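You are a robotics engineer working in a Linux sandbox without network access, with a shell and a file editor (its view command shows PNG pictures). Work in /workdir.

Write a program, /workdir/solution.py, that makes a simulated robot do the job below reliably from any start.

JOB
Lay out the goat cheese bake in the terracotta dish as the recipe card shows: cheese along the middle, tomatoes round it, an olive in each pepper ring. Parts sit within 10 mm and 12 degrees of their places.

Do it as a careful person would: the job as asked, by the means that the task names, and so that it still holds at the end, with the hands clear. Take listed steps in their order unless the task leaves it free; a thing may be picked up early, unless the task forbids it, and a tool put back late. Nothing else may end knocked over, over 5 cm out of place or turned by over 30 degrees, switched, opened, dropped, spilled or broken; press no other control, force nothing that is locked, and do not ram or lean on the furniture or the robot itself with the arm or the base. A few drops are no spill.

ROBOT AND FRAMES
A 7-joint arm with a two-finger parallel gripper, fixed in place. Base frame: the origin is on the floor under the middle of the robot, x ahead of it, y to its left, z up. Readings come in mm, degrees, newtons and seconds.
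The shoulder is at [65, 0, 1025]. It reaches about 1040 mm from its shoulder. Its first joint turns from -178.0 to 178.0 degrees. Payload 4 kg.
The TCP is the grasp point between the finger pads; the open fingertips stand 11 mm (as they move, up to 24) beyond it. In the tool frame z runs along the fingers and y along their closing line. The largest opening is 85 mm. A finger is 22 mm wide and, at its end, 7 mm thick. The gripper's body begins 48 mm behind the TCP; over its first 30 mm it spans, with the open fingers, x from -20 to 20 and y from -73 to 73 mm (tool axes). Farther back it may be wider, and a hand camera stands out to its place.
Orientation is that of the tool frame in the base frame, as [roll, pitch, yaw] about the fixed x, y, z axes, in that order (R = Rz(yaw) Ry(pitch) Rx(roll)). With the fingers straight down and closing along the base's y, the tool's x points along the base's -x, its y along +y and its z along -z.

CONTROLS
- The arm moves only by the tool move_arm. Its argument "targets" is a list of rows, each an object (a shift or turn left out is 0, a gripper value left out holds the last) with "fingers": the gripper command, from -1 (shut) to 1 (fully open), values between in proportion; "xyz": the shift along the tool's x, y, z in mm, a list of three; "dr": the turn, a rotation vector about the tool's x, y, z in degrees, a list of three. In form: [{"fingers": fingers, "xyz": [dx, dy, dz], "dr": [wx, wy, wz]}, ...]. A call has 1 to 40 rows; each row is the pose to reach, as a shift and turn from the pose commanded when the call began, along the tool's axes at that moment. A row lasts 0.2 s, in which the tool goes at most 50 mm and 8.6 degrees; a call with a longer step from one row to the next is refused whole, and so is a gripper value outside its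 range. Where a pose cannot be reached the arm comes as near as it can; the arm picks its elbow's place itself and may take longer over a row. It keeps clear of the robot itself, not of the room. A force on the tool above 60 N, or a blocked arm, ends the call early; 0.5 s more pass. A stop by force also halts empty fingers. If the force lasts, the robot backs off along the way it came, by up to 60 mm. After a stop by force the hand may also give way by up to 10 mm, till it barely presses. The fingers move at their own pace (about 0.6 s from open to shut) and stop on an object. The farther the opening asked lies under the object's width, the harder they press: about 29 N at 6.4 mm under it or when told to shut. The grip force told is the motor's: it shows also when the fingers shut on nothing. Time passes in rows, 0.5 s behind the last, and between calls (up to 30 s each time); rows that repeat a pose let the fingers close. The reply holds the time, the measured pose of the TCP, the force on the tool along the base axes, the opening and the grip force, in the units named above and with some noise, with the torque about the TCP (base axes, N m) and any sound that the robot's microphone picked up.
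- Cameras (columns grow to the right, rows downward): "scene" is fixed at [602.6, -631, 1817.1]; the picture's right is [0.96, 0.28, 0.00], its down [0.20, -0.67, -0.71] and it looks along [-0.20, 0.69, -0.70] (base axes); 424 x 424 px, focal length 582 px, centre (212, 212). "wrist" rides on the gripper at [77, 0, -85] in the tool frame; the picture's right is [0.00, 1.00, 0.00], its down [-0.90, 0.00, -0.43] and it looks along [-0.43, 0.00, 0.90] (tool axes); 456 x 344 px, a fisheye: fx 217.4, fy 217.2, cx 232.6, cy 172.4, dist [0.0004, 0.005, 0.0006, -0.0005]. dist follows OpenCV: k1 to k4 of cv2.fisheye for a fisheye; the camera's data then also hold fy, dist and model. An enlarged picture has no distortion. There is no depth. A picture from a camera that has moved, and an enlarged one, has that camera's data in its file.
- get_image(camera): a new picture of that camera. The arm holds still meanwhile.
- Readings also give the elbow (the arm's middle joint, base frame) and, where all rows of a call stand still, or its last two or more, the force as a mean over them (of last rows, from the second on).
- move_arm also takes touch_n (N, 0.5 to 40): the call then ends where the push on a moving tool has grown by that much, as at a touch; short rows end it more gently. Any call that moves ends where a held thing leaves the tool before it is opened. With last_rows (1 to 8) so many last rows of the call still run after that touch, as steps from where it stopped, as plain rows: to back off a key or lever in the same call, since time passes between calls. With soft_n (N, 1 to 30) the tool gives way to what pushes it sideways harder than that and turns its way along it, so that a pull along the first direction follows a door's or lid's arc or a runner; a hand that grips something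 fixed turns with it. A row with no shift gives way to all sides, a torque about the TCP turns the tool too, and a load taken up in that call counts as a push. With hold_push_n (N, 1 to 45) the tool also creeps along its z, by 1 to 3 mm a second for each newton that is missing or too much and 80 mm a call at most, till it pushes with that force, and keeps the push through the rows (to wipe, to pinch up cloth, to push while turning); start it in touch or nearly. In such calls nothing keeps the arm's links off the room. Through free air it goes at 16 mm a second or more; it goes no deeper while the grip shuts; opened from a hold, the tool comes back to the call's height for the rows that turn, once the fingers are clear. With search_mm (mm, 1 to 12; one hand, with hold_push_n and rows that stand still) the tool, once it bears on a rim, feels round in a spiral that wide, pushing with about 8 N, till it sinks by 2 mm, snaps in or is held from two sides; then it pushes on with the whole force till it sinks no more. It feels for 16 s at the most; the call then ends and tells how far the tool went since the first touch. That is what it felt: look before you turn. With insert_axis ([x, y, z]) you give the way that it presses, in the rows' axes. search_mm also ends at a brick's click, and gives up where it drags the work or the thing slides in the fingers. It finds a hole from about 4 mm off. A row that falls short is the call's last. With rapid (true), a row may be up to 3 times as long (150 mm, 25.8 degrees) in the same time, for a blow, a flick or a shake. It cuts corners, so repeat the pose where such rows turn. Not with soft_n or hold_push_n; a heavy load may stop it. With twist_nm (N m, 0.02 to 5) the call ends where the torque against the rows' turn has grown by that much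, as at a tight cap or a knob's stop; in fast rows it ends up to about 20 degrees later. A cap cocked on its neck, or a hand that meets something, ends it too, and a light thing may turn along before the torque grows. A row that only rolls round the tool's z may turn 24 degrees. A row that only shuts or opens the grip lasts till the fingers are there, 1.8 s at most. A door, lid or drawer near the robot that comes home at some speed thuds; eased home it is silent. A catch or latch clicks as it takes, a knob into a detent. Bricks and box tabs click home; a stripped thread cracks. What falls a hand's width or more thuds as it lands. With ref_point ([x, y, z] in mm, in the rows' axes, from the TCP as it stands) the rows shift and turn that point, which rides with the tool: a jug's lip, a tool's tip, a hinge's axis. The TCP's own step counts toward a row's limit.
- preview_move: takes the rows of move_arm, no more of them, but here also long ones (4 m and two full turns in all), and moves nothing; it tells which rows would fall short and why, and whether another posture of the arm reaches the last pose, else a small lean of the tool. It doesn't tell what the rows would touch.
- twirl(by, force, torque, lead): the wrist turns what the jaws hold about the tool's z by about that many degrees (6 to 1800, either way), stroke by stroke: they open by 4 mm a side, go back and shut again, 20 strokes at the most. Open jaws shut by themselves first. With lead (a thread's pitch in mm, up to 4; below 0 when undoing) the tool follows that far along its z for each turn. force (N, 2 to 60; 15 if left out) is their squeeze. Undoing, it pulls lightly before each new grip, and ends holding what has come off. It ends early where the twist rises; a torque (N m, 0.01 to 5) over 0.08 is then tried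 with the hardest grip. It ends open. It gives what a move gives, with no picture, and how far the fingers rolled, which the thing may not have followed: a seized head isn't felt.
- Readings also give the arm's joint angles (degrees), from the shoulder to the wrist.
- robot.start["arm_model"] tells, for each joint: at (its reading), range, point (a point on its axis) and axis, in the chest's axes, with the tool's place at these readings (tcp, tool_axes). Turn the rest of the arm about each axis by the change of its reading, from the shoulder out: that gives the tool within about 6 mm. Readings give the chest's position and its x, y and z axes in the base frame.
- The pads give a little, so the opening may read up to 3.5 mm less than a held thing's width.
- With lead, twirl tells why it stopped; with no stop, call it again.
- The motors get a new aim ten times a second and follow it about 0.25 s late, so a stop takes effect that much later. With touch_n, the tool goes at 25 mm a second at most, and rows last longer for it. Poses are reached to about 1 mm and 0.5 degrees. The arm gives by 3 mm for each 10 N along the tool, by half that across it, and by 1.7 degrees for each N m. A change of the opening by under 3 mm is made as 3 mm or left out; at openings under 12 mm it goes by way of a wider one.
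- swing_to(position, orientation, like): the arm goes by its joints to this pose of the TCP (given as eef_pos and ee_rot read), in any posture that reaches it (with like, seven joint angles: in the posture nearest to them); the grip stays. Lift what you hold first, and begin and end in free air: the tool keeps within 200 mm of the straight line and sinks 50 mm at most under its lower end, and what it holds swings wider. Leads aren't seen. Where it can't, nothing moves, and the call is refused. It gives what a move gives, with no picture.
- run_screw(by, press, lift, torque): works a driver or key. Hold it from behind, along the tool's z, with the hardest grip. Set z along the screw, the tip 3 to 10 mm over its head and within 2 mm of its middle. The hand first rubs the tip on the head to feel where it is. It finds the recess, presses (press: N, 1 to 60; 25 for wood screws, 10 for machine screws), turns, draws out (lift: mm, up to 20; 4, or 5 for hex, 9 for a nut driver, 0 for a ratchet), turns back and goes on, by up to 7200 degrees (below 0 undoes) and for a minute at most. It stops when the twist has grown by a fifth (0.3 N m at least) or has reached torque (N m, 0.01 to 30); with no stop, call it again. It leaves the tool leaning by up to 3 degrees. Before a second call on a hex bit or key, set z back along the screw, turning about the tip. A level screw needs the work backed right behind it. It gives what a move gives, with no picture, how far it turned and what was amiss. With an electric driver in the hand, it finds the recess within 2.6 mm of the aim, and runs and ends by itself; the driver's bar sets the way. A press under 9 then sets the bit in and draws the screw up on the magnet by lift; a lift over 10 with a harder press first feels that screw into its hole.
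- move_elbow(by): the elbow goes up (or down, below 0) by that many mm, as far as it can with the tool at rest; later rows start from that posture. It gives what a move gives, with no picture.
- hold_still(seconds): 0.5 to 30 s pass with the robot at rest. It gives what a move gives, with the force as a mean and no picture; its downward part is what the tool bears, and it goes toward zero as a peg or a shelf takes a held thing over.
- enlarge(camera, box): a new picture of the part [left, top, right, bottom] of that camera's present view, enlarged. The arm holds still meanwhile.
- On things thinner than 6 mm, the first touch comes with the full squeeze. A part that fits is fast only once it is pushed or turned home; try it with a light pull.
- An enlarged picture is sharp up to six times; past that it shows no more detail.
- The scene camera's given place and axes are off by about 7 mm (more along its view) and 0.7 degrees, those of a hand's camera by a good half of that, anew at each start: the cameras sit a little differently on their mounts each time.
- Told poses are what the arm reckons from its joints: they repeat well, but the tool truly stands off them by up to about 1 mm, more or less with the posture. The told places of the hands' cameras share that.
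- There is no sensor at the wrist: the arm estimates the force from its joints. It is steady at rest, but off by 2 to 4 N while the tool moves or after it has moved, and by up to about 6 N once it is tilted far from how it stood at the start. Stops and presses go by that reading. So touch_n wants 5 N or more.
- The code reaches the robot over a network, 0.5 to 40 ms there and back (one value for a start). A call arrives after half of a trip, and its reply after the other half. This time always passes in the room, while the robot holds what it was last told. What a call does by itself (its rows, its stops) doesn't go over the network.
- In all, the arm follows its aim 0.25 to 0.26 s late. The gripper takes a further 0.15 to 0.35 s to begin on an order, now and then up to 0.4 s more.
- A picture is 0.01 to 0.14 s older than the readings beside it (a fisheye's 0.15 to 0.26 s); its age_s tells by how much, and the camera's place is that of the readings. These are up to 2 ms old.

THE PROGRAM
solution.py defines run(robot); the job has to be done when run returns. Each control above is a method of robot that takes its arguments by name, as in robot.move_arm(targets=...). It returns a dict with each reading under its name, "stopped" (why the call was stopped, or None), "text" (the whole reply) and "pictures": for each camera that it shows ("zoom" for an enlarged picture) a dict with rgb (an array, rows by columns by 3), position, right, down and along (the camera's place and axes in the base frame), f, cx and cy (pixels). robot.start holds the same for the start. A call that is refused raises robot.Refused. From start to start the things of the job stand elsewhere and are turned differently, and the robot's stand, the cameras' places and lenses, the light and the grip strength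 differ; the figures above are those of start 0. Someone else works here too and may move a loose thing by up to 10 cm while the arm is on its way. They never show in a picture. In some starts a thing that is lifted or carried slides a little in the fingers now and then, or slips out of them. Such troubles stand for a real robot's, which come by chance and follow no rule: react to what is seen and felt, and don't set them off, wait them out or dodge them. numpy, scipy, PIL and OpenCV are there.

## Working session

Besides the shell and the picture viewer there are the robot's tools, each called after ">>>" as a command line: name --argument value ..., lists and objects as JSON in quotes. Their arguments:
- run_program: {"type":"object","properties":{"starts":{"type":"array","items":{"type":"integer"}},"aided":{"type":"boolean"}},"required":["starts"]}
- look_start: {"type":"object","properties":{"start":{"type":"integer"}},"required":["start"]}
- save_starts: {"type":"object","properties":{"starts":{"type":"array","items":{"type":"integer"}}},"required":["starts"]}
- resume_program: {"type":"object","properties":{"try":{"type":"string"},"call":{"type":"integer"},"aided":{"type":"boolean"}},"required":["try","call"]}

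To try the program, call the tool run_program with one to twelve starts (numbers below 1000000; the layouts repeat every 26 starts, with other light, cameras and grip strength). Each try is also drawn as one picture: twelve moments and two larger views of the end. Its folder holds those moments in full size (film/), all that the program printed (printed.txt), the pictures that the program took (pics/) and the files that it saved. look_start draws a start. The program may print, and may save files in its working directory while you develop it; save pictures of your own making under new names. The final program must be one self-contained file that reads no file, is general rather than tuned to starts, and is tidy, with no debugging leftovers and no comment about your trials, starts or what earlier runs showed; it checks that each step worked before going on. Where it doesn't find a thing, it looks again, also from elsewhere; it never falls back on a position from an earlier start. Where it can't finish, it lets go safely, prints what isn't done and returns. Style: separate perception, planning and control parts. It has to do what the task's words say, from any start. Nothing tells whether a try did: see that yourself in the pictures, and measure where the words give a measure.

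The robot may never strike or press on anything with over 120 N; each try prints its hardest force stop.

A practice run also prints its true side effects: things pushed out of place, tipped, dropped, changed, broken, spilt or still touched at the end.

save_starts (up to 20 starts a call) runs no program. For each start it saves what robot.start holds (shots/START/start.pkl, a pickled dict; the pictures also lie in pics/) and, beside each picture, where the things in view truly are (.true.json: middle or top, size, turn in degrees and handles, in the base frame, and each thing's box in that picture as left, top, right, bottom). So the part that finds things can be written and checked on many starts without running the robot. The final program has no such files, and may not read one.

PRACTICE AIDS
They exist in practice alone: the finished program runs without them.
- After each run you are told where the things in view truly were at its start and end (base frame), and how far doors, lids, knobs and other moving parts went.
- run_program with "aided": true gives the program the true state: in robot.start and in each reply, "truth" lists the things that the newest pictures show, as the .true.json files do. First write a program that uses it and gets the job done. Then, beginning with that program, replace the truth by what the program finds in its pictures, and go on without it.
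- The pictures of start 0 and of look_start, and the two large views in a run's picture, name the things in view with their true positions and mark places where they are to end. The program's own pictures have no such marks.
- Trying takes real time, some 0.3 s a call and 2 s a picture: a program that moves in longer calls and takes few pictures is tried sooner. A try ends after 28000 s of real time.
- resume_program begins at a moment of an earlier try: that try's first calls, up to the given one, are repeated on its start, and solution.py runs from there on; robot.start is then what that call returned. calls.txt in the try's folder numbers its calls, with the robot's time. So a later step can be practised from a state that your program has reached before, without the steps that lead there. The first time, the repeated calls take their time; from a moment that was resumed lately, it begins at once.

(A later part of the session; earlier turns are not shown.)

```bash
cd /workdir; for d in runs/040*; do echo "== $d"; cat $d/trace.txt; echo; done
```

```text
== runs/040_start14
34.8:11~ 34.5:11~ 34.5:13~ | 34.8:16~ 34.8:15~ 35.1:15~ | 34.5:19>34.8:14 34.8:12~ 34.8:12~ | 34.8:12~ 34.5:12~ 34.8:12~ | 34.5:15~>34.8:14 34.5:11~ 34.8:11~ | 35.1:15~ 33.6:16>33.9:10 34.5:10~ | 
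== runs/040_start15
34.4:10~ 34.4:9~ 34.4:10~ | 35.1:13~ 34.8:10~>34.4:14 34.8:13~ | 34.4:10~ 34.4:12~ 34.4:10~ | 34.8:13~ 34.4:9~>34.0:10 34.4:10~ | 35.5:13~ 35.1:15~ 34.8:10~ | 35.1:14 34.4:12~ 34.8:13~ | 
== runs/040_start17
34.5:10~ 34.5:11~ 33.9:5~ | 34.5:11~>33.9:12 33.9:10~ 33.9:11 | 33.6:5~ 33.6:6!~>33.9:6 32.8:15>32.5:0! | 34.5:12~ 33.9:12 34.5:8~>33.9:12 | 34.5:13~ 34.8:12~ 34.5:11~ | 35.1:16~ 34.8:14~ 33.9:10~ | 
== runs/040_start5
35.3:15~ 34.7:18>35.3:14 35.3:15 | 35.3:14~ 34.4:11~ 34.7:12~ | 34.7:14~ 34.7:14~ 34.4:14~ | 34.7:14~ 34.4:14~ 34.7:14~ | 35.6:16~ 35.3:16~ 34.7:13~ | 34.4:14~ 34.7:12~ 34.4:14 | 
== runs/040_start6
34.8:14~ 34.8:12~ 34.8:12~ | 34.8:16~ 34.8:15~ 35.2:13~ | 34.8:14~ 34.8:11~ 34.8:12~ | 35.2:16~ 34.8:17 35.2:16~ | 35.2:15~ 34.4:8~ 34.0:8 | 34.8:14 35.2:15~ 34.4:12~ | 
```

```bash
cd /workdir; ls; ls src dev runs; wc -l src/*.py; cat src/a_head.py
```

```text
dev
pics
runs
shots
solution.py
src
start0
view
dev:
S.py
_card.py
build.py
cal.pkl
cal0.py
cal1.py
card.py
card2.py
card3.py
card4.py
card5.py
collect_base.py
collect_run.py
data.py
ed.py
exp1.py
exp10.py
exp11.py
exp12.py
exp13.py
exp14.py
exp15.py
exp16.py
exp17.py
exp18.py
exp19.py
exp2.py
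exp20.py
exp3.py
exp4.py
exp5.py
exp6.py
exp7.py
exp8.py
exp9.py
exp_base.py
fault1.py
grips.py
holds.py
lib.py
mont.py
olives.py
pic.py
rimp.py
rimv.py
shape.py
shim.py
show.py
sol.py
spk.py
src_v1
src_v2
stats.py
t_cal.py
t_can.py
t_dbg.py
t_find.py
t_fit.py
t_grip.py
t_grip2.py
t_map.py
t_moved.py
t_none.py
t_ol.py
t_ol2.py
t_ol3.py
t_ol4.py
t_oli.py
t_oli2.py
t_oli3.py
t_over.py
t_plan.py
t_put.py
t_reach.py
t_rect.py
t_refit.py
t_ring.py
t_ring2.py
t_roll.py
t_sc.py
t_sil.py
t_sil2.py
t_tom.py
t_tom2.py
t_tom3.py
t_ts.py
t_zone.py
tile.py
tomfit.py
tomfit2.py
tomfit3.py
tr.py

runs:
002_start1
004_start3
005_start3
006_start3
007_start1
007_start12
008_start12
008_start18
008_start19
008_start9
009_start10
009_start14
009_start17
009_start20
009_start22
009_start25
009_start4
009_start5
010_start0
011_start0
012_start0
013_start0
013_start1
013_start15
013_start18
013_start3
013_start7
014_start0
014_start15
014_start7
015_start15
016_start15
017_start15
018_start15
019_start0
019_start15
019_start18
020_start15
021_start15
022_start15
022_start7
023_start15
023_start26
023_start27
023_start28
023_start29
023_start30
023_start31
023_start32
023_start33
023_start34
024_start15
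024_start26
024_start28
025_start0
025_start1
025_start15
025_start18
025_start2
025_start20
025_start3
025_start7
026_start1
027_start1
028_start1
029_start1
030_start1
030_start10
030_start11
030_start12
030_start13
030_start14
030_start16
030_start4
030_start5
030_start6
030_start8
030_start9
031_start12
032_start12
033_start0
033_start2
033_start7
034_start12
034_start17
034_start19
034_start21
034_start22
034_start23
035_start17
036_start14
036_start17
036_start5
036_start6
037_start14
037_start15
038_start15
039_start14
039_start15
039_start17
039_start5
040_start14
040_start15
040_start17
040_start5
040_start6

src:
a_head.py
b_perception.py
c_fitting.py
d_planning.py
e_control.py
f_job.py
  169 src/a_head.py
  260 src/b_perception.py
  307 src/c_fitting.py
  312 src/d_planning.py
  152 src/e_control.py
  483 src/f_job.py
 1683 total
"""Lay out the goat cheese bake in the terracotta dish, as the recipe card shows.

Units are mm, degrees and newtons; positions are in the base frame unless noted.
The file has five parts: facts and geometry, perception, planning, control, the job.
"""
from contextlib import suppress
from dataclasses import dataclass, replace
from functools import cache
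from itertools import product
from operator import itemgetter

import cv2
import numpy as np
from scipy import ndimage
from scipy.interpolate import CubicSpline
from scipy.spatial.transform import Rotation

# ======================================================================================
# Facts and geometry
# ======================================================================================

CHEESE, TOMATO, RING, OLIVE = "cheese round", "tomato", "pepper ring", "olive"
SIZE = {CHEESE: (48.0, 48.0, 20.0), TOMATO: (63.0, 38.5, 33.0),
        RING: (41.0, 41.0, 10.0), OLIVE: (23.0, 17.6, 17.2)}
ROUND = (CHEESE, RING)
SYMMETRY = {CHEESE: 15, RING: 15, TOMATO: 360, OLIVE: 180}  # turns that leave a part as it was

TABLE_Z = 740.0
TRAY_Z = TABLE_Z + 4
BOARD_Z = TABLE_Z + 12
SAUCE_Z = TABLE_Z + 11.3
CHEESE_TOP_Z = SAUCE_Z + SIZE[CHEESE][2]
RIM_Z = TABLE_Z + 43
DISH_RADII = np.array([169.8, 110.7])
BOARD_SIZE = np.array([270.0, 240.0])
CARD_WIDTH, CARD_LENGTH, CARD_SLOPE = 432.0, 305.0, np.radians(60)

SHOULDER = np.array([65.0, 0.0, 1025.0])
UP = np.array([0.0, 0.0, 1.0])


def wrap(angle, period=360.0):
    return (angle + period / 2) % period - period / 2


def heading(angle):
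    return np.array([np.cos(np.radians(angle)), np.sin(np.radians(angle)), 0.0])


def bearing(vector):
    return np.degrees(np.arctan2(vector[1], vector[0]))


def unit(vectors):
    return vectors / (np.linalg.norm(vectors, axis=-1, keepdims=True) + 1e-12)


def turn(rotation_vector):
    return Rotation.from_rotvec(rotation_vector, degrees=True).as_matrix()


def turn_vector(matrix):
    return Rotation.from_matrix(matrix).as_rotvec(degrees=True)


def tilt_to(direction):
    """The shortest turn that takes the vertical to this direction, as a rotation vector."""
    axis = np.cross(UP, direction)
    return unit(axis) * np.degrees(np.arctan2(np.linalg.norm(axis), direction[2]))


def spacing(a, b):
    """Distance between two points as seen from above."""
    return float(np.hypot(a[0] - b[0], a[1] - b[1]))


def grid(*axes):
    return np.stack(np.meshgrid(*axes, indexing="ij"), -1).reshape(-1, len(axes))


@dataclass(frozen=True, eq=False)
class Frame:
    """A position with three axes (the columns of `axes`)."""
    origin: np.ndarray
    axes: np.ndarray

    @staticmethod
    def level(x, y, z, yaw):
        return Frame(np.array([x, y, z], float), turn(UP * yaw))

    @property
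    def yaw(self):
        return bearing(self.axes[:, 0])

    @property
    def tilt(self):
        return np.degrees(np.arccos(min(1.0, abs(self.axes[2, 2]))))

    def outer(self, points):
        return np.asarray(points, float) @ self.axes.T + self.origin

    def inner(self, points):
        return (np.asarray(points, float) - self.origin) @ self.axes

    def shifted(self, shift):
        return Frame(self.origin + shift, self.axes)

    def inverse(self):
        return Frame(-self.origin @ self.axes, self.axes.T)

    def __matmul__(self, other):
        return Frame(self.outer(other.origin), self.axes @ other.axes)


@dataclass(frozen=True, eq=False)
class Part:
    """A piece of food. Its frame lies in its middle, x towards a tomato's wide end."""
    kind: str
    frame: Frame
    score: float = 0.0

    @property
    def centre(self):
        return self.frame.origin

    @property
    def foot(self):
        """The height of its lowest point."""
        half, rise = np.array(SIZE[self.kind]) / 2, self.frame.axes[2]
        if self.kind in ROUND:
            return self.centre[2] - half[0] * np.hypot(*rise[:2]) - half[2] * abs(rise[2])
        return self.centre[2] - np.linalg.norm(half * rise)

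    @property
    def underside(self):
        return np.r_[self.centre[:2], self.foot]


def fingertip(opening):
    """How far the fingertips stand beyond the TCP."""
    return np.sqrt(57.1 ** 2 - (opening / 2 - 4.9) ** 2) - 32.5


def finger_thickness(behind_tip):
    return np.interp(behind_tip, [5, 7, 9, 14, 20, 35, 50], [7, 10.5, 12, 13.3, 14, 20, 32])


def card_distance(card, points):
    """Distance to the recipe card and its stand. The card's frame lies in the middle of
    its foot, x pointing to its back."""
    back, across, up = np.moveaxis(card.inner(points), -1, 0)
    return np.maximum.reduce([np.abs(across) - CARD_WIDTH / 2,
                              up * np.cos(CARD_SLOPE) - back * np.sin(CARD_SLOPE),
                              up - CARD_LENGTH * np.sin(CARD_SLOPE)])


def board_distance(board, points):
    """Distance from the cutting board's outline as seen from above, below 0 inside."""
    beyond = np.abs(board.inner(points)[..., :2]) - BOARD_SIZE / 2
    return np.linalg.norm(np.maximum(beyond, 0), axis=-1) + np.minimum(beyond.max(-1), 0)


def rim_distance(dish, points):
    """Distance from the dish's outline as seen from above, below 0 inside."""
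    scaled = dish.inner(points)[..., :2] / DISH_RADII + 1e-9
    size = np.linalg.norm(scaled, axis=-1)
    return (size - 1) * size / np.linalg.norm(scaled / DISH_RADII, axis=-1)
```

```bash
cd /workdir; cat src/b_perception.py
```

```text
# ======================================================================================
# Perception: pictures
# ======================================================================================

@dataclass(frozen=True, eq=False)
class View:
    """A picture with the camera's frame and, for the wrist camera, the hand in front of it.

    Its tones are logarithmic, so that shade and exposure hardly change the first two:
    redness (R over G), yellowness (G over B) and lightness (G).
    """
    picture: dict
    tones: np.ndarray
    eye: Frame
    tool: Frame = None
    opening: float = 0.0

    @staticmethod
    def of(picture, tool=None, opening=0.0):
        red, green, blue = cv2.split(np.log(picture["rgb"].astype(np.float32) + 8))
        axes = np.column_stack([picture["right"], picture["down"], picture["along"]])
        return View(picture, cv2.merge([red - green, green - blue, green]),
                    Frame(np.array(picture["position"], float), axes), tool, opening)

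    def remounted(self, mount):
        return replace(self, eye=self.eye @ mount)

    def project(self, points):
        lens, local = self.picture, self.eye.inner(points)
        aside = np.linalg.norm(local[..., :2], axis=-1, keepdims=True) + 1e-9
        angle = np.arctan2(aside, local[..., 2:])
        if lens.get("model") == "fisheye":
            radius = angle * np.polyval([*lens["dist"][::-1], 1], angle ** 2)
        else:
            radius = np.tan(np.minimum(angle, 1.5))
        focal = [lens["f"], lens.get("fy", lens["f"])]
        return local[..., :2] / aside * radius * focal + [lens["cx"], lens["cy"]]

    def pixels_per_mm(self, point):
        return self.picture["f"] / np.linalg.norm(point - self.eye.origin)

    def shows(self, points):
        """Whether these points are in the picture and not behind the hand."""
        pixels = self.project(points)
        shown = np.all((pixels > 3) & (pixels < np.array(self.tones.shape[1::-1]) - 4), -1)
        if self.tool is None:
            return shown
        shown &= unit(self.eye.inner(points))[..., 2] > 0.55
        eye = self.tool.inner(self.eye.origin)
        ray = self.tool.inner(points) - eye
        for face in (12, 0, -12):
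            share = (face - eye[0]) / np.minimum(ray[..., 0], -1e-6)
            aside = np.abs(eye[1] + share * ray[..., 1]) - self.opening / 2
            behind = fingertip(self.opening) - eye[2] - share * ray[..., 2]
            on_finger = (behind > -3) & (aside > -2) & (aside < finger_thickness(behind + 6) + 6)
            shown &= ~((share < 1) & (on_finger | (behind > 48)))
        return shown


def sample(image, pixels):
    """The image's values at these pixels, given as an array of any shape by 2."""
    flat = pixels.reshape(-1, 2).astype(np.float32)
    rows = np.resize(flat, (len(flat) // 1024 + 1, 1024, 2))
    values = cv2.remap(image, rows, None, cv2.INTER_LINEAR, borderMode=cv2.BORDER_REPLICATE)
    values = values.reshape(-1, *image.shape[2:])[:len(flat)]
    return values.reshape(pixels.shape[:-1] + image.shape[2:])


def ramp(values, low, high):
    return np.clip((values - low) / (high - low), 0, 1).astype(np.float32)


def slopes(image, blur):
    """The image's gradient as complex numbers."""
    smooth = cv2.GaussianBlur(image, (0, 0), blur)
    return (cv2.Sobel(smooth, -1, 1, 0) + 1j * cv2.Sobel(smooth, -1, 0, 1)) / 8


# ======================================================================================
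# Perception: finding things roughly
# ======================================================================================

LEAST_LIKENESS = {CHEESE: 0.42, TOMATO: 0.45, RING: 0.25, OLIVE: 0.4}
SURE_LIKENESS = {CHEESE: 0.6, TOMATO: 0.7, RING: 0.5, OLIVE: 0.62}


def find_card(view):
    """The frame of the recipe card, a white sloping rectangle, or None."""
    white = view.picture["rgb"].min(2).astype(np.float32)
    white = np.minimum(white / np.percentile(white, 97), 1)

    def border(poses, inset):
        across = np.linspace(-1, 1, 9) * (CARD_WIDTH / 2 - 20)
        along = np.linspace(20, CARD_LENGTH - 20, 7)
        u, v = np.r_[grid(across, [inset, CARD_LENGTH - inset]),
                     grid(np.array([-1, 1]) * (CARD_WIDTH / 2 - inset), along)].T
        flat = poses[:, :1] + 1j * poses[:, 1:2] + np.exp(1j * np.radians(poses[:, 2:])) * (
            v * np.cos(CARD_SLOPE) + 1j * u)
        height = np.broadcast_to(TABLE_Z + 3 + v * np.sin(CARD_SLOPE), flat.shape)
        return np.stack([flat.real, flat.imag, height], -1)

    def best(poses, image, inset):
        inside, outside = (border(poses, side * inset) for side in (1, -1))
        step = sample(image, view.project(inside)) - sample(image, view.project(outside))
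        scores = (np.clip(step, -0.35, 0.35) * (view.shows(inside) & view.shows(outside))).mean(1)
        return poses[scores.argmax()], scores.max()

    poses = np.array([[*(SHOULDER + radius * heading(side))[:2], side + skew]
                      for radius in range(450, 1000, 20)
                      for side in np.arange(-105, 105, np.degrees(20 / radius))
                      for skew in range(-35, 36, 5)])
    blank = cv2.GaussianBlur(cv2.morphologyEx(white, cv2.MORPH_CLOSE, np.ones((7, 7))), (0, 0), 2)
    pose, score = best(poses, blank, 18)
    for inset, step in ((10, 4), (5, 1.5)):
        nearby = grid(*[np.arange(-6, 7)] * 3) * [step, step, step / 4]
        pose, score = best(pose + nearby, white, inset)
    return Frame.level(pose[0], pose[1], TABLE_Z + 3, pose[2]) if score > 0.1 else None


def wood_tone(view, card):
    """The table's colour, taken in front of the card. Other colours are judged against it."""
    points = card.outer(grid(np.arange(-120, -10, 5), np.arange(-450, 450, 5), [0]))
    tones = sample(view.tones, view.project(points[view.shows(points)]))
    return (np.median(tones, 0) * [1, 1, 0]).astype(np.float32)


@dataclass(frozen=True, eq=False)
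class TopView:
    """A square of the table, redrawn from one picture as if seen from straight above."""
    CELL = 2.0
    points: np.ndarray
    tones: np.ndarray
    shown: np.ndarray

    @staticmethod
    def of(view, centre, reach, height, card, wood):
        steps = np.arange(-reach, reach + 1, TopView.CELL)
        x, y = np.meshgrid(centre[0] + steps, centre[1] + steps)
        points = np.stack([x, y, np.full_like(x, height)], -1)
        shown = view.shows(points)
        for share in (0, 0.15, 0.3, 0.45):
            shown &= card_distance(card, points + share * (view.eye.origin - points)) > 8
        blur = max(0.3, 0.5 * TopView.CELL * view.pixels_per_mm(centre))
        tones = sample(cv2.GaussianBlur(view.tones, (0, 0), blur), view.project(points))
        return TopView(points, tones - wood, shown)

    @staticmethod
    def band(inner, outer):
        reach = int(outer / TopView.CELL)
        y, x = np.mgrid[-reach:reach + 1, -reach:reach + 1] * TopView.CELL
        return (np.hypot(x, y) >= inner) & (np.hypot(x, y) <= outer), x + 1j * y

    def mean(self, image, inner, outer):
        """The image's mean between two distances from each cell."""
        band, _ = self.band(inner, outer)
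        return cv2.filter2D(image.astype(np.float32), -1, band / band.sum())

    def morph(self, image, operation, radius):
        return cv2.morphologyEx(image.astype(np.float32), operation,
                                self.band(0, radius)[0].astype(np.uint8))

    def roundness(self, radius):
        """How well the edges round each cell follow a circle of this radius."""
        square = (slopes(self.tones, 0.7) ** 2).sum(-1)
        edges = square / (np.abs(square) + 0.012 ** 2) * self.shown
        band, offset = self.band(radius - 2.5, radius + 2.5)
        circle = band * np.exp(2j * np.angle(offset)) / band.sum()
        return cv2.filter2D(edges.real, -1, circle.real) + cv2.filter2D(edges.imag, -1, circle.imag)

    def likeness(self, kind):
        """How much each cell looks like the middle of such a part, up to about 1."""
        red, yellow, light = cv2.split(self.tones)
        green = ramp(yellow - red, 0.08, 0.22) * ramp(light, 3.0, 3.5) * self.shown
        no_ring = ramp(-self.mean(green, 10, 22), -0.25, -0.1)
        if kind == CHEESE:
            white = ramp(-red - yellow, 0.06, 0.18) * ramp(light, 4.2, 4.5)
            return self.roundness(24) * ramp(self.mean(white, 0, 19), 0.1, 0.5) * no_ring
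        if kind == RING:
            return 1.5 * (self.mean(green, 13, 22) - self.mean(green, 27, 33)
                          - 0.5 * self.mean(green, 0, 6))
        if kind == TOMATO:
            usual = cv2.medianBlur((255 * ramp(red, 0, 2.55)).astype(np.uint8), 55) / 100
            ripe = ramp(red - usual, 0.15, 0.5) * ramp(red - yellow, 0.15, 0.35) * self.shown
            return self.mean(ripe, 0, 17) - self.mean(ripe, 36, 42)
        dark = ramp(self.morph(light + 0.5 * yellow, cv2.MORPH_BLACKHAT, 16), 0.2, 0.7)
        streak = cv2.dilate(self.mean(dark, 0, 4), self.band(17, 20)[0].astype(np.uint8))
        return ((self.mean(dark, 0, 7) - 0.5 * self.mean(dark, 14, 19) - 0.5 * streak) * no_ring
                * ramp(-self.mean(red + yellow, 0, 6), -0.35, -0.1)
                * ramp(self.mean(light, 16, 26), 4.0, 4.5))

    def patches(self, mask, radius):
        """The outlines of the mask's patches, without anything thinner than two radii."""
        solid = self.morph(ndimage.binary_fill_holes(mask), cv2.MORPH_OPEN, radius)
        contours, _ = cv2.findContours(solid.astype(np.uint8), cv2.RETR_EXTERNAL, cv2.CHAIN_APPROX_NONE)
        return [self.points[cells[:, 0, 1], cells[:, 0, 0], :2].astype(np.float32)
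                for cells in contours if len(cells) > 20]


def blend(views, measure, centre, reach, height, card, wood):
    """The mean over the views of a measure of their top views; steep views count most."""
    total = weights = 0
    for view in views:
        top = TopView.of(view, centre, reach, height, card, wood)
        weight = ramp(top.mean(top.shown, 0, 16), 0.7, 1) * unit(view.eye.origin - top.points)[..., 2] ** 6
        total, weights = total + weight * measure(top), weights + weight
    return top, total / (weights + 0.04)


def find_parts(views, kind, centre, reach, card, wood):
    """Likely places of such parts round a centre, the likeliest first."""
    middle = TABLE_Z + 6 + SIZE[kind][2] / 2
    top, scores = blend(views, lambda top: top.morph(top.likeness(kind), cv2.MORPH_DILATE, 3),
                        centre, reach, middle + (8 if kind == CHEESE else 0), card, wood)
    scores = cv2.GaussianBlur(scores, (0, 0), 1.5)
    peaks = (scores == ndimage.maximum_filter(scores, 17)) & (scores > LEAST_LIKENESS[kind])
    parts = [Part(kind, Frame.level(*point[:2], middle, 0), score)
             for point, score in zip(top.points[peaks], scores[peaks])]
    return sorted(parts, key=lambda part: -part.score)


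def likeliest(parts, point):
    """Which of these finds is most likely the part that was last seen at this point."""
    def merit(part):
        distance = spacing(part.centre, point)
        return part.score + 0.25 * (distance < 25) - distance / 800

    return max(parts, key=merit)


def apart(part, other):
    """Whether two finds are far enough from each other to be two things."""
    return spacing(part.centre, other.centre) > (SIZE[part.kind][1] + SIZE[other.kind][1]) / 2 - 4


def find_dish(view, centre, card, wood):
    """The frame of the dish, a large red oval, or None. The frame lies on the table."""
    top = TopView.of(view, centre, 450, RIM_Z, card, wood)
    for patch in top.patches(top.shown & (top.tones @ [1, -0.5, 0] > 0.16), 40):
        (x, y), (width, length), angle = cv2.fitEllipse(cv2.convexHull(patch))
        if np.abs(np.array([length, width]) / 2 - DISH_RADII).max() < 30:
            return Frame.level(x, y, TABLE_Z, angle + 90)
    return None


def find_board(views, centre, card, wood):
    """The frame of the cutting board, a rectangle paler than the table, or None."""
    top, pale = blend(views, lambda top: ramp(top.tones @ [-1, -1, 0], 0, 0.45),
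                      centre, 700, BOARD_Z, card, wood)
    pale, points = pale[::2, ::2].astype(np.float32), top.points[::2, ::2]
    cells = grid(*[np.arange(-52, 53)] * 2, [0])[:, [1, 0, 2]] * 2 * TopView.CELL
    best, board = 0.25, None
    for yaw in range(0, 180, 3):
        outside = (np.abs(cells @ turn(UP * yaw))[:, :2] - BOARD_SIZE / 2).max(1).reshape(105, 105)
        border = -np.sign(outside) * (np.abs(outside) < 14)
        scores = cv2.filter2D(pale, -1, 2 * border / np.abs(border).sum())
        if scores.max() > best:
            best, board = scores.max(), Frame.level(*points.reshape(-1, 3)[scores.argmax()], yaw)
    return board
```

```bash
cd /workdir; cat src/c_fitting.py
```

```text
# ======================================================================================
# Perception: fitting outlines
# ======================================================================================

DISH, BOARD, RINGED = "dish", "board", "olive in a ring"
ANGLES = np.linspace(0, 2 * np.pi, 48, endpoint=False)
SPOKES = np.column_stack([np.cos(ANGLES), np.sin(ANGLES), 0 * ANGLES])
LEVEL = 9.0

# What is greater inside a thing than outside, as weights of the tones; None for any change.
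# In a ring an olive lies among dark shadows and mirrors the green all round its edge, so
# there it is told by its redness, which ends a little inside its outline.
INSIDE = {CHEESE: None, RING: None, TOMATO: (1, 0.3, -0.2), OLIVE: (-0.5, -0.5, -1),
          RINGED: (1, 0, 0), DISH: (1, 0, 0), BOARD: (-1, -1, 0.5)}
FAINT_EDGE = {CHEESE: 0.008, RING: 0.04, TOMATO: 0.04, OLIVE: 0.05,
              RINGED: 0.02, DISH: 0.02, BOARD: 0.03}
ANY_CHANGE = np.array([1.5, 1.5, 1.0], np.float32)


def skin(length, left, right, flatness, warp=(0, 0, 0)):
    """Points on the skin of an oblong part. `left` and `right` give how far it reaches to
    either side, at even steps round its outline from the front end to the back. `warp` is
    how it slopes lengthwise and crosswise, and how it twists."""
    steps, round_about = grid(np.linspace(0, np.pi, 61), ANGLES).T
    left, right = (CubicSpline(np.linspace(0, np.pi, len(side) + 2), [0, *side, 0])(steps)
                   for side in (left, right))
    girth = (left + right) / 2
    x, y = length / 2 * np.cos(steps), (left - right) / 2 + girth * np.cos(round_about)
    return np.column_stack([x, y, flatness * girth * np.sin(round_about) + np.dot(warp, [x, y, x * y])])


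SKINS = {TOMATO: skin(61.6, [6.4, 15.8, 18.1, 18.0, 16.7, 13.1, 7.5],
                      [8.2, 15.4, 19.3, 19.4, 17.3, 14.2, 9.9], 0.76, (-0.035, -0.05, -0.005)),
         OLIVE: skin(23, [4.5, 7.7, 8.8, 7.7, 4.5], [4.5, 7.7, 8.8, 7.7, 4.5], 0.98)}
SKINS[RINGED] = SKINS[OLIVE] * (1 - 2.4 / np.array(SIZE[OLIVE]))

# The edges of the round parts: radius, height, +1 for an outer edge or -1 for a hole, and
# between which slopes of the view onto the wall there (above 0 from outside) they show.
CIRCLES = {CHEESE: [(23.6, 8.5, 1, -9, 0), (22.4, 10, 1, 0, 9), (23.6, -8.5, 1, 0.1, 9)],
           RING: [(19.4, 5.0, 1, -9, 9), (15.1, 5.0, -1, -9, 9),
                  (20.3, -4.5, 1, 0.2, 9), (15.1, -5.0, -1, -9, -0.25)]}

# How far an outline may differ from the above: all round, then in waves along it.
BUMP_DOUBTS = {CHEESE: [0.2] + [0.7] * 6, RING: [0.2] + [0.7] * 6,
               TOMATO: [0.12], OLIVE: [0.1], RINGED: [0.2]}


def looks(kind, centre):
    """What a part looks like where it lies, as a key to the tables above."""
    return RINGED if kind == OLIVE and centre[2] > CHEESE_TOP_Z else kind


def spread(loop, toward):
    """The points of a loop, spaced evenly as seen from this direction."""
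    closed = np.r_[loop, loop[:1]]
    run = np.r_[0, np.linalg.norm(np.cross(np.diff(closed, axis=0), toward), axis=1).cumsum()]
    even = np.linspace(0, run[-1], len(loop), endpoint=False)
    return np.column_stack([np.interp(even, run, values) for values in closed.T])


def outline(kind, eye):
    """The edges of a part that show from `eye`: points and their anticlockwise tangents,
    all in the part's own frame."""
    if kind in SKINS:
        toward = unit(eye)
        side = unit(np.cross(toward, [0.6, 0.8, 0.01]))
        outward = SPOKES[:, :2] @ np.array([side, np.cross(toward, side)])
        seen = SKINS[kind] / (np.linalg.norm(eye) - SKINS[kind] @ toward)[:, None]
        points = spread(SKINS[kind][(seen @ outward.T).argmax(0)], toward)
        return points, unit(np.roll(points, -1, 0) - np.roll(points, 1, 0))
    points, tangents = [], []
    for radius, height, sense, low, high in CIRCLES[kind]:
        slope = (SPOKES @ eye - radius) / abs(eye[2])
        spokes = SPOKES[(slope > low) & (slope <= high)]
        points.append(radius * spokes + height * UP)
        tangents.append(sense * np.cross(UP, spokes))
    return np.concatenate(points), np.concatenate(tangents)


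def bumped(points, bumps):
    """The points of a part's outline, moved in or out by its own size and unevenness."""
    angle = np.arctan2(points[:, 1], points[:, 0])
    waves = [np.cos(0 * angle)] + [wave(k * angle) for k in (2, 3, 4) for wave in (np.cos, np.sin)]
    return points + unit(points * [1, 1, 0]) * (bumps @ waves[:len(bumps)])[:, None]


def outward_in(view, points, tangents):
    """The pixels of edge points, and the direction out of the thing at each."""
    pixels = view.project(points)
    along = unit(view.project(points + tangents) - pixels)
    return pixels, along[:, ::-1] * [-1, 1]


@dataclass(frozen=True, eq=False)
class Edges:
    """Where a view shows an edge near each of some expected points, and how clearly."""
    view: View
    pixels: np.ndarray
    outward: np.ndarray
    weights: np.ndarray
    shown: np.ndarray
    scale: float

    @staticmethod
    def near(view, kind, points, tangents, reach):
        pixels, outward = outward_in(view, points, tangents)
        scale = view.pixels_per_mm(points.mean(0))
        steps = int(2 * reach * scale) + 7
        offsets = np.arange(-steps, steps + 1) / 2
        line = pixels[:, None] + outward[:, None] * offsets[:, None]
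        along = outward[:, None, ::-1] * [1, -1]
        profile = np.mean([sample(view.tones, line + shift * along) for shift in range(-3, 4)], 0)
        drop = -2 * ndimage.gaussian_filter1d(profile, 2, axis=1, order=1)
        strength = (np.linalg.norm(drop * ANY_CHANGE, axis=-1) if INSIDE[kind] is None
                    else np.maximum(drop @ INSIDE[kind], 0))
        clarity = strength ** 2 / (strength ** 2 + FAINT_EDGE[kind] ** 2)
        peak = strength == ndimage.maximum_filter1d(strength, 7, axis=1)
        within = np.abs(offsets) <= reach * scale + 0.5
        merit = peak * within * clarity * strength ** 0.3 * np.exp(-(offsets / (reach * scale + 1)) ** 2)
        if kind == DISH:  # the gloss on the rim makes a second edge, a little farther in
            merit *= np.exp(offsets / scale / 3.5)
        rows, best = np.arange(len(points)), merit.argmax(1).clip(1, 2 * steps - 1)
        before, at, after = (strength[rows, best + k] for k in (-1, 0, 1))
        nudge = np.clip((after - before) / (2 * at - before - after + 1e-9) / 4, -0.25, 0.25)
        shown = view.shows(points)
        return Edges(view, pixels + outward * (offsets[best] + nudge)[:, None], outward,
                     clarity[rows, best] * (merit.max(1) > 0) * shown, shown, scale)

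    def misses(self, points, view=None):
        """How far these points lie outside the edges that were found, in mm."""
        pixels = (view or self.view).project(points)
        return ((pixels - self.pixels) * self.outward).sum(1) / self.scale


def settle(kind, views, shape, values, doubt, reaches, tolerance, aim=lambda view, values: view):
    """Change the values till the outline that they describe lies on the views' edges.

    shape(view, values) gives the outline as the view sees it now, as a function that
    returns its points and tangents for any values. `doubt` is how far each value may
    well be off. Returns the values and the share of the outline that lies on edges.
    """
    first = values = np.array(values, float)
    for reach in reaches:
        drawn = [shape(view, values) for view in views]
        found = [Edges.near(aim(view, values), kind, *draw(values), reach)
                 for view, draw in zip(views, drawn)]
        weights = np.concatenate([edges.weights for edges in found])

        def misses(trial):
            return np.concatenate([edges.misses(draw(trial)[0], aim(view, trial))
                                   for view, draw, edges in zip(views, drawn, found)])

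        for _ in range(3):
            now = misses(values)
            change = np.column_stack([misses(values + step) - now for step in np.diag(doubt) / 100]) * 100
            trust = weights / (1 + (now / max(tolerance, reach / 3)) ** 2) ** 2 / tolerance ** 2
            values = values - doubt * np.linalg.solve(
                change.T * trust @ change + np.eye(len(values)),
                change.T * trust @ now + (values - first) / doubt)
    shown = sum(edges.shown.sum() for edges in found)
    support = weights @ np.exp(-(misses(values) / (2 * tolerance)) ** 2)
    return values, support / max(shown, len(weights) / 2)


def edge_field(view, kind):
    """For each pixel the direction out of the thing, if an edge of it runs near by."""
    faint = FAINT_EDGE[kind]
    if INSIDE[kind] is None:
        square = (slopes(view.tones * ANY_CHANGE, 1.5) ** 2).sum(-1)
        edges = square / (np.abs(square) + faint ** 2)
    else:
        drop = -slopes(view.tones @ np.float32(INSIDE[kind]), 1.0)
        edges = drop * np.abs(drop) / (np.abs(drop) ** 2 + faint ** 2)
    return cv2.merge([edges.real.astype(np.float32), edges.imag.astype(np.float32)])


def likely_frames(views, kind, centre, turns, shifts, count):
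    """The best few of all these turns and shifts of a part, judged by the views' edges."""
    kind, scores = looks(kind, centre), np.zeros((len(turns), len(shifts)))
    for view in views:
        edges = cv2.GaussianBlur(edge_field(view, kind), (0, 0), view.pixels_per_mm(centre))
        moves = view.project(centre + shifts) - view.project(centre)
        for row, axes in zip(scores, turns):
            frame = Frame(centre, axes)
            points, tangents = outline(kind, frame.inner(view.eye.origin))
            pixels, outward = outward_in(view, frame.outer(points), tangents @ axes.T)
            wanted = (outward @ [1, 1j]) ** (2 if INSIDE[kind] is None else 1)
            wanted = np.column_stack([wanted.real, wanted.imag]) / len(points)
            row += sample(edges, pixels + moves[:, None]).reshape(len(shifts), -1) @ wanted.ravel()
    return [Frame(centre + shifts[scores[k].argmax()], turns[k])
            for k in np.argsort(-scores.max(1))[:count]]


def refine_part(views, kind, frame, shift_doubt, turn_doubt):
    """Fit a part that is nearly in this frame. The doubts go along the frame's axes."""
    look = looks(kind, frame.origin)

    def posed(values):
        return frame @ Frame(values[:3], turn(values[3:6]))

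    def shape(view, values):
        points, tangents = outline(look, posed(values).inner(view.eye.origin))

        def draw(trial):
            pose = posed(trial)
            return pose.outer(bumped(points, trial[6:])), tangents @ pose.axes.T
        return draw

    doubt = np.r_[shift_doubt, turn_doubt, BUMP_DOUBTS[look]]
    values, support = settle(look, views, shape, 0 * doubt, doubt, (2.5, 2.5, 2, 1.5, 1), 0.4)
    return Part(kind, posed(values), support)


def recheck_part(views, part):
    """Fit a part again that should still be as it was."""
    yaw_doubt = 0.01 if part.kind in ROUND else 5
    return refine_part(views, part.kind, part.frame, [3, 3, 0.5], [0.01, 0.01, yaw_doubt])


def rested(part, levels):
    """The part laid flat on the nearest of these levels, if it is close to lying so."""
    if part.frame.tilt > LEVEL:
        return part
    height = min(np.array(levels) + SIZE[part.kind][2] / 2, key=lambda z: abs(z - part.centre[2]))
    if abs(height - part.centre[2]) > 8:
        height = max(part.centre[2], TABLE_Z + SIZE[part.kind][2] / 2)
    return replace(part, frame=Frame.level(*part.centre[:2], height, part.frame.yaw))


def measure_part(views, guess, levels, rises):
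    """Fit a part near a guess to close views from different sides.

    `levels` are the surfaces that it may lie on; a round part may lean from one to another.
    `rises` are the heights above the guess that are tried.
    """
    kind, steps = guess.kind, np.arange(-14, 15, 2)
    shift_doubt = [5, 5, 5 if len(rises) > 1 else 0.5]

    def fits(turns, turn_doubt, rises):
        frames = likely_frames(views, kind, guess.centre, turns, grid(steps, steps, rises), 4)
        return [refine_part(views, kind, frame, shift_doubt, turn_doubt) for frame in frames]

    def merit(part):
        off_level = np.abs(np.array(levels) + SIZE[kind][2] / 2 - part.centre[2]).min()
        return part.score + 0.07 * (part.frame.tilt < LEVEL and off_level < 4.5)

    if kind not in ROUND:
        turns = [turn(UP * yaw) for yaw in range(0, SYMMETRY[kind], 15)]
        found = fits(turns, [0.01, 0.01, 10], rises)
    else:
        found = [fits([np.eye(3)], [0.01] * 3, rises[k:k + 3])[0] for k in range(0, len(rises), 3)]
        if len(levels) > 1:
            turns = [turn(tilt * heading(side)) for tilt, step in ((12, 45), (22, 30), (33, 24))
                     for side in range(0, 360, step)]
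            found += fits(turns, [10, 10, 0.01], rises)
    return rested(max(found, key=merit), levels)


def rim_shape(values):
    """The dish's outline for the values x, y and yaw."""
    dish = Frame.level(values[0], values[1], RIM_Z + 0.5, values[2])
    spokes = np.r_[SPOKES, SPOKES @ turn(UP * 180 / len(SPOKES))]
    radii = np.r_[DISH_RADII, 0]
    return dish.outer(spokes * radii), unit(np.cross(UP, spokes) * radii) @ dish.axes.T


def measure_dish(views, dish):
    """Fit the dish's rim. Returns its frame and how well the views bear it out."""
    values, support = settle(DISH, views, lambda *_: rim_shape, [*dish.origin[:2], dish.yaw],
                             np.array([10, 10, 5.0]), (8, 4, 2), 0.5)
    return Frame.level(values[0], values[1], TABLE_Z, values[2]), support


def dish_stands(view, dish):
    """Whether the part of the rim that this view shows is where the dish should be."""
    seen, support = measure_dish([view], dish)
    rim, _ = rim_shape([*seen.origin[:2], seen.yaw])
    return support > 0.3 and np.abs(rim_distance(dish, rim[view.shows(rim)])).mean() < 4


def measure_mount(views, dish):
    """How the wrist camera sits off its told place, from views of the dish's rim."""
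    def mount(values):
        return Frame(values[3:6], turn(values[6:]))

    values, support = settle(DISH, views, lambda *_: rim_shape, [*dish.origin[:2], dish.yaw] + [0] * 6,
                             np.array([20, 20, 5, 4, 4, 4, 0.5, 0.5, 0.5]), (12, 8, 5, 3, 2), 0.5,
                             lambda view, values: view.remounted(mount(values)))
    return mount(values), Frame.level(values[0], values[1], TABLE_Z, values[2]), support


def measure_board(views, board):
    """Fit the edges of the cutting board."""
    steps = np.linspace(-0.45, 0.45, 16)
    side = np.column_stack([0 * steps + 0.5, steps, 0 * steps])
    points = np.concatenate([side @ turn(UP * 90 * k).T for k in range(4)])
    tangents = np.repeat([heading(90 * k + 90) for k in range(4)], len(steps), 0)

    def draw(values):
        frame = Frame.level(values[0], values[1], BOARD_Z, values[2])
        return frame.outer(points * [*BOARD_SIZE, 0]), tangents @ frame.axes.T

    values, _ = settle(BOARD, views, lambda *_: draw, [*board.origin[:2], board.yaw],
                       np.array([10, 10, 3.0]), (10, 6, 3), 1.0)
    return Frame.level(values[0], values[1], BOARD_Z, values[2])
```

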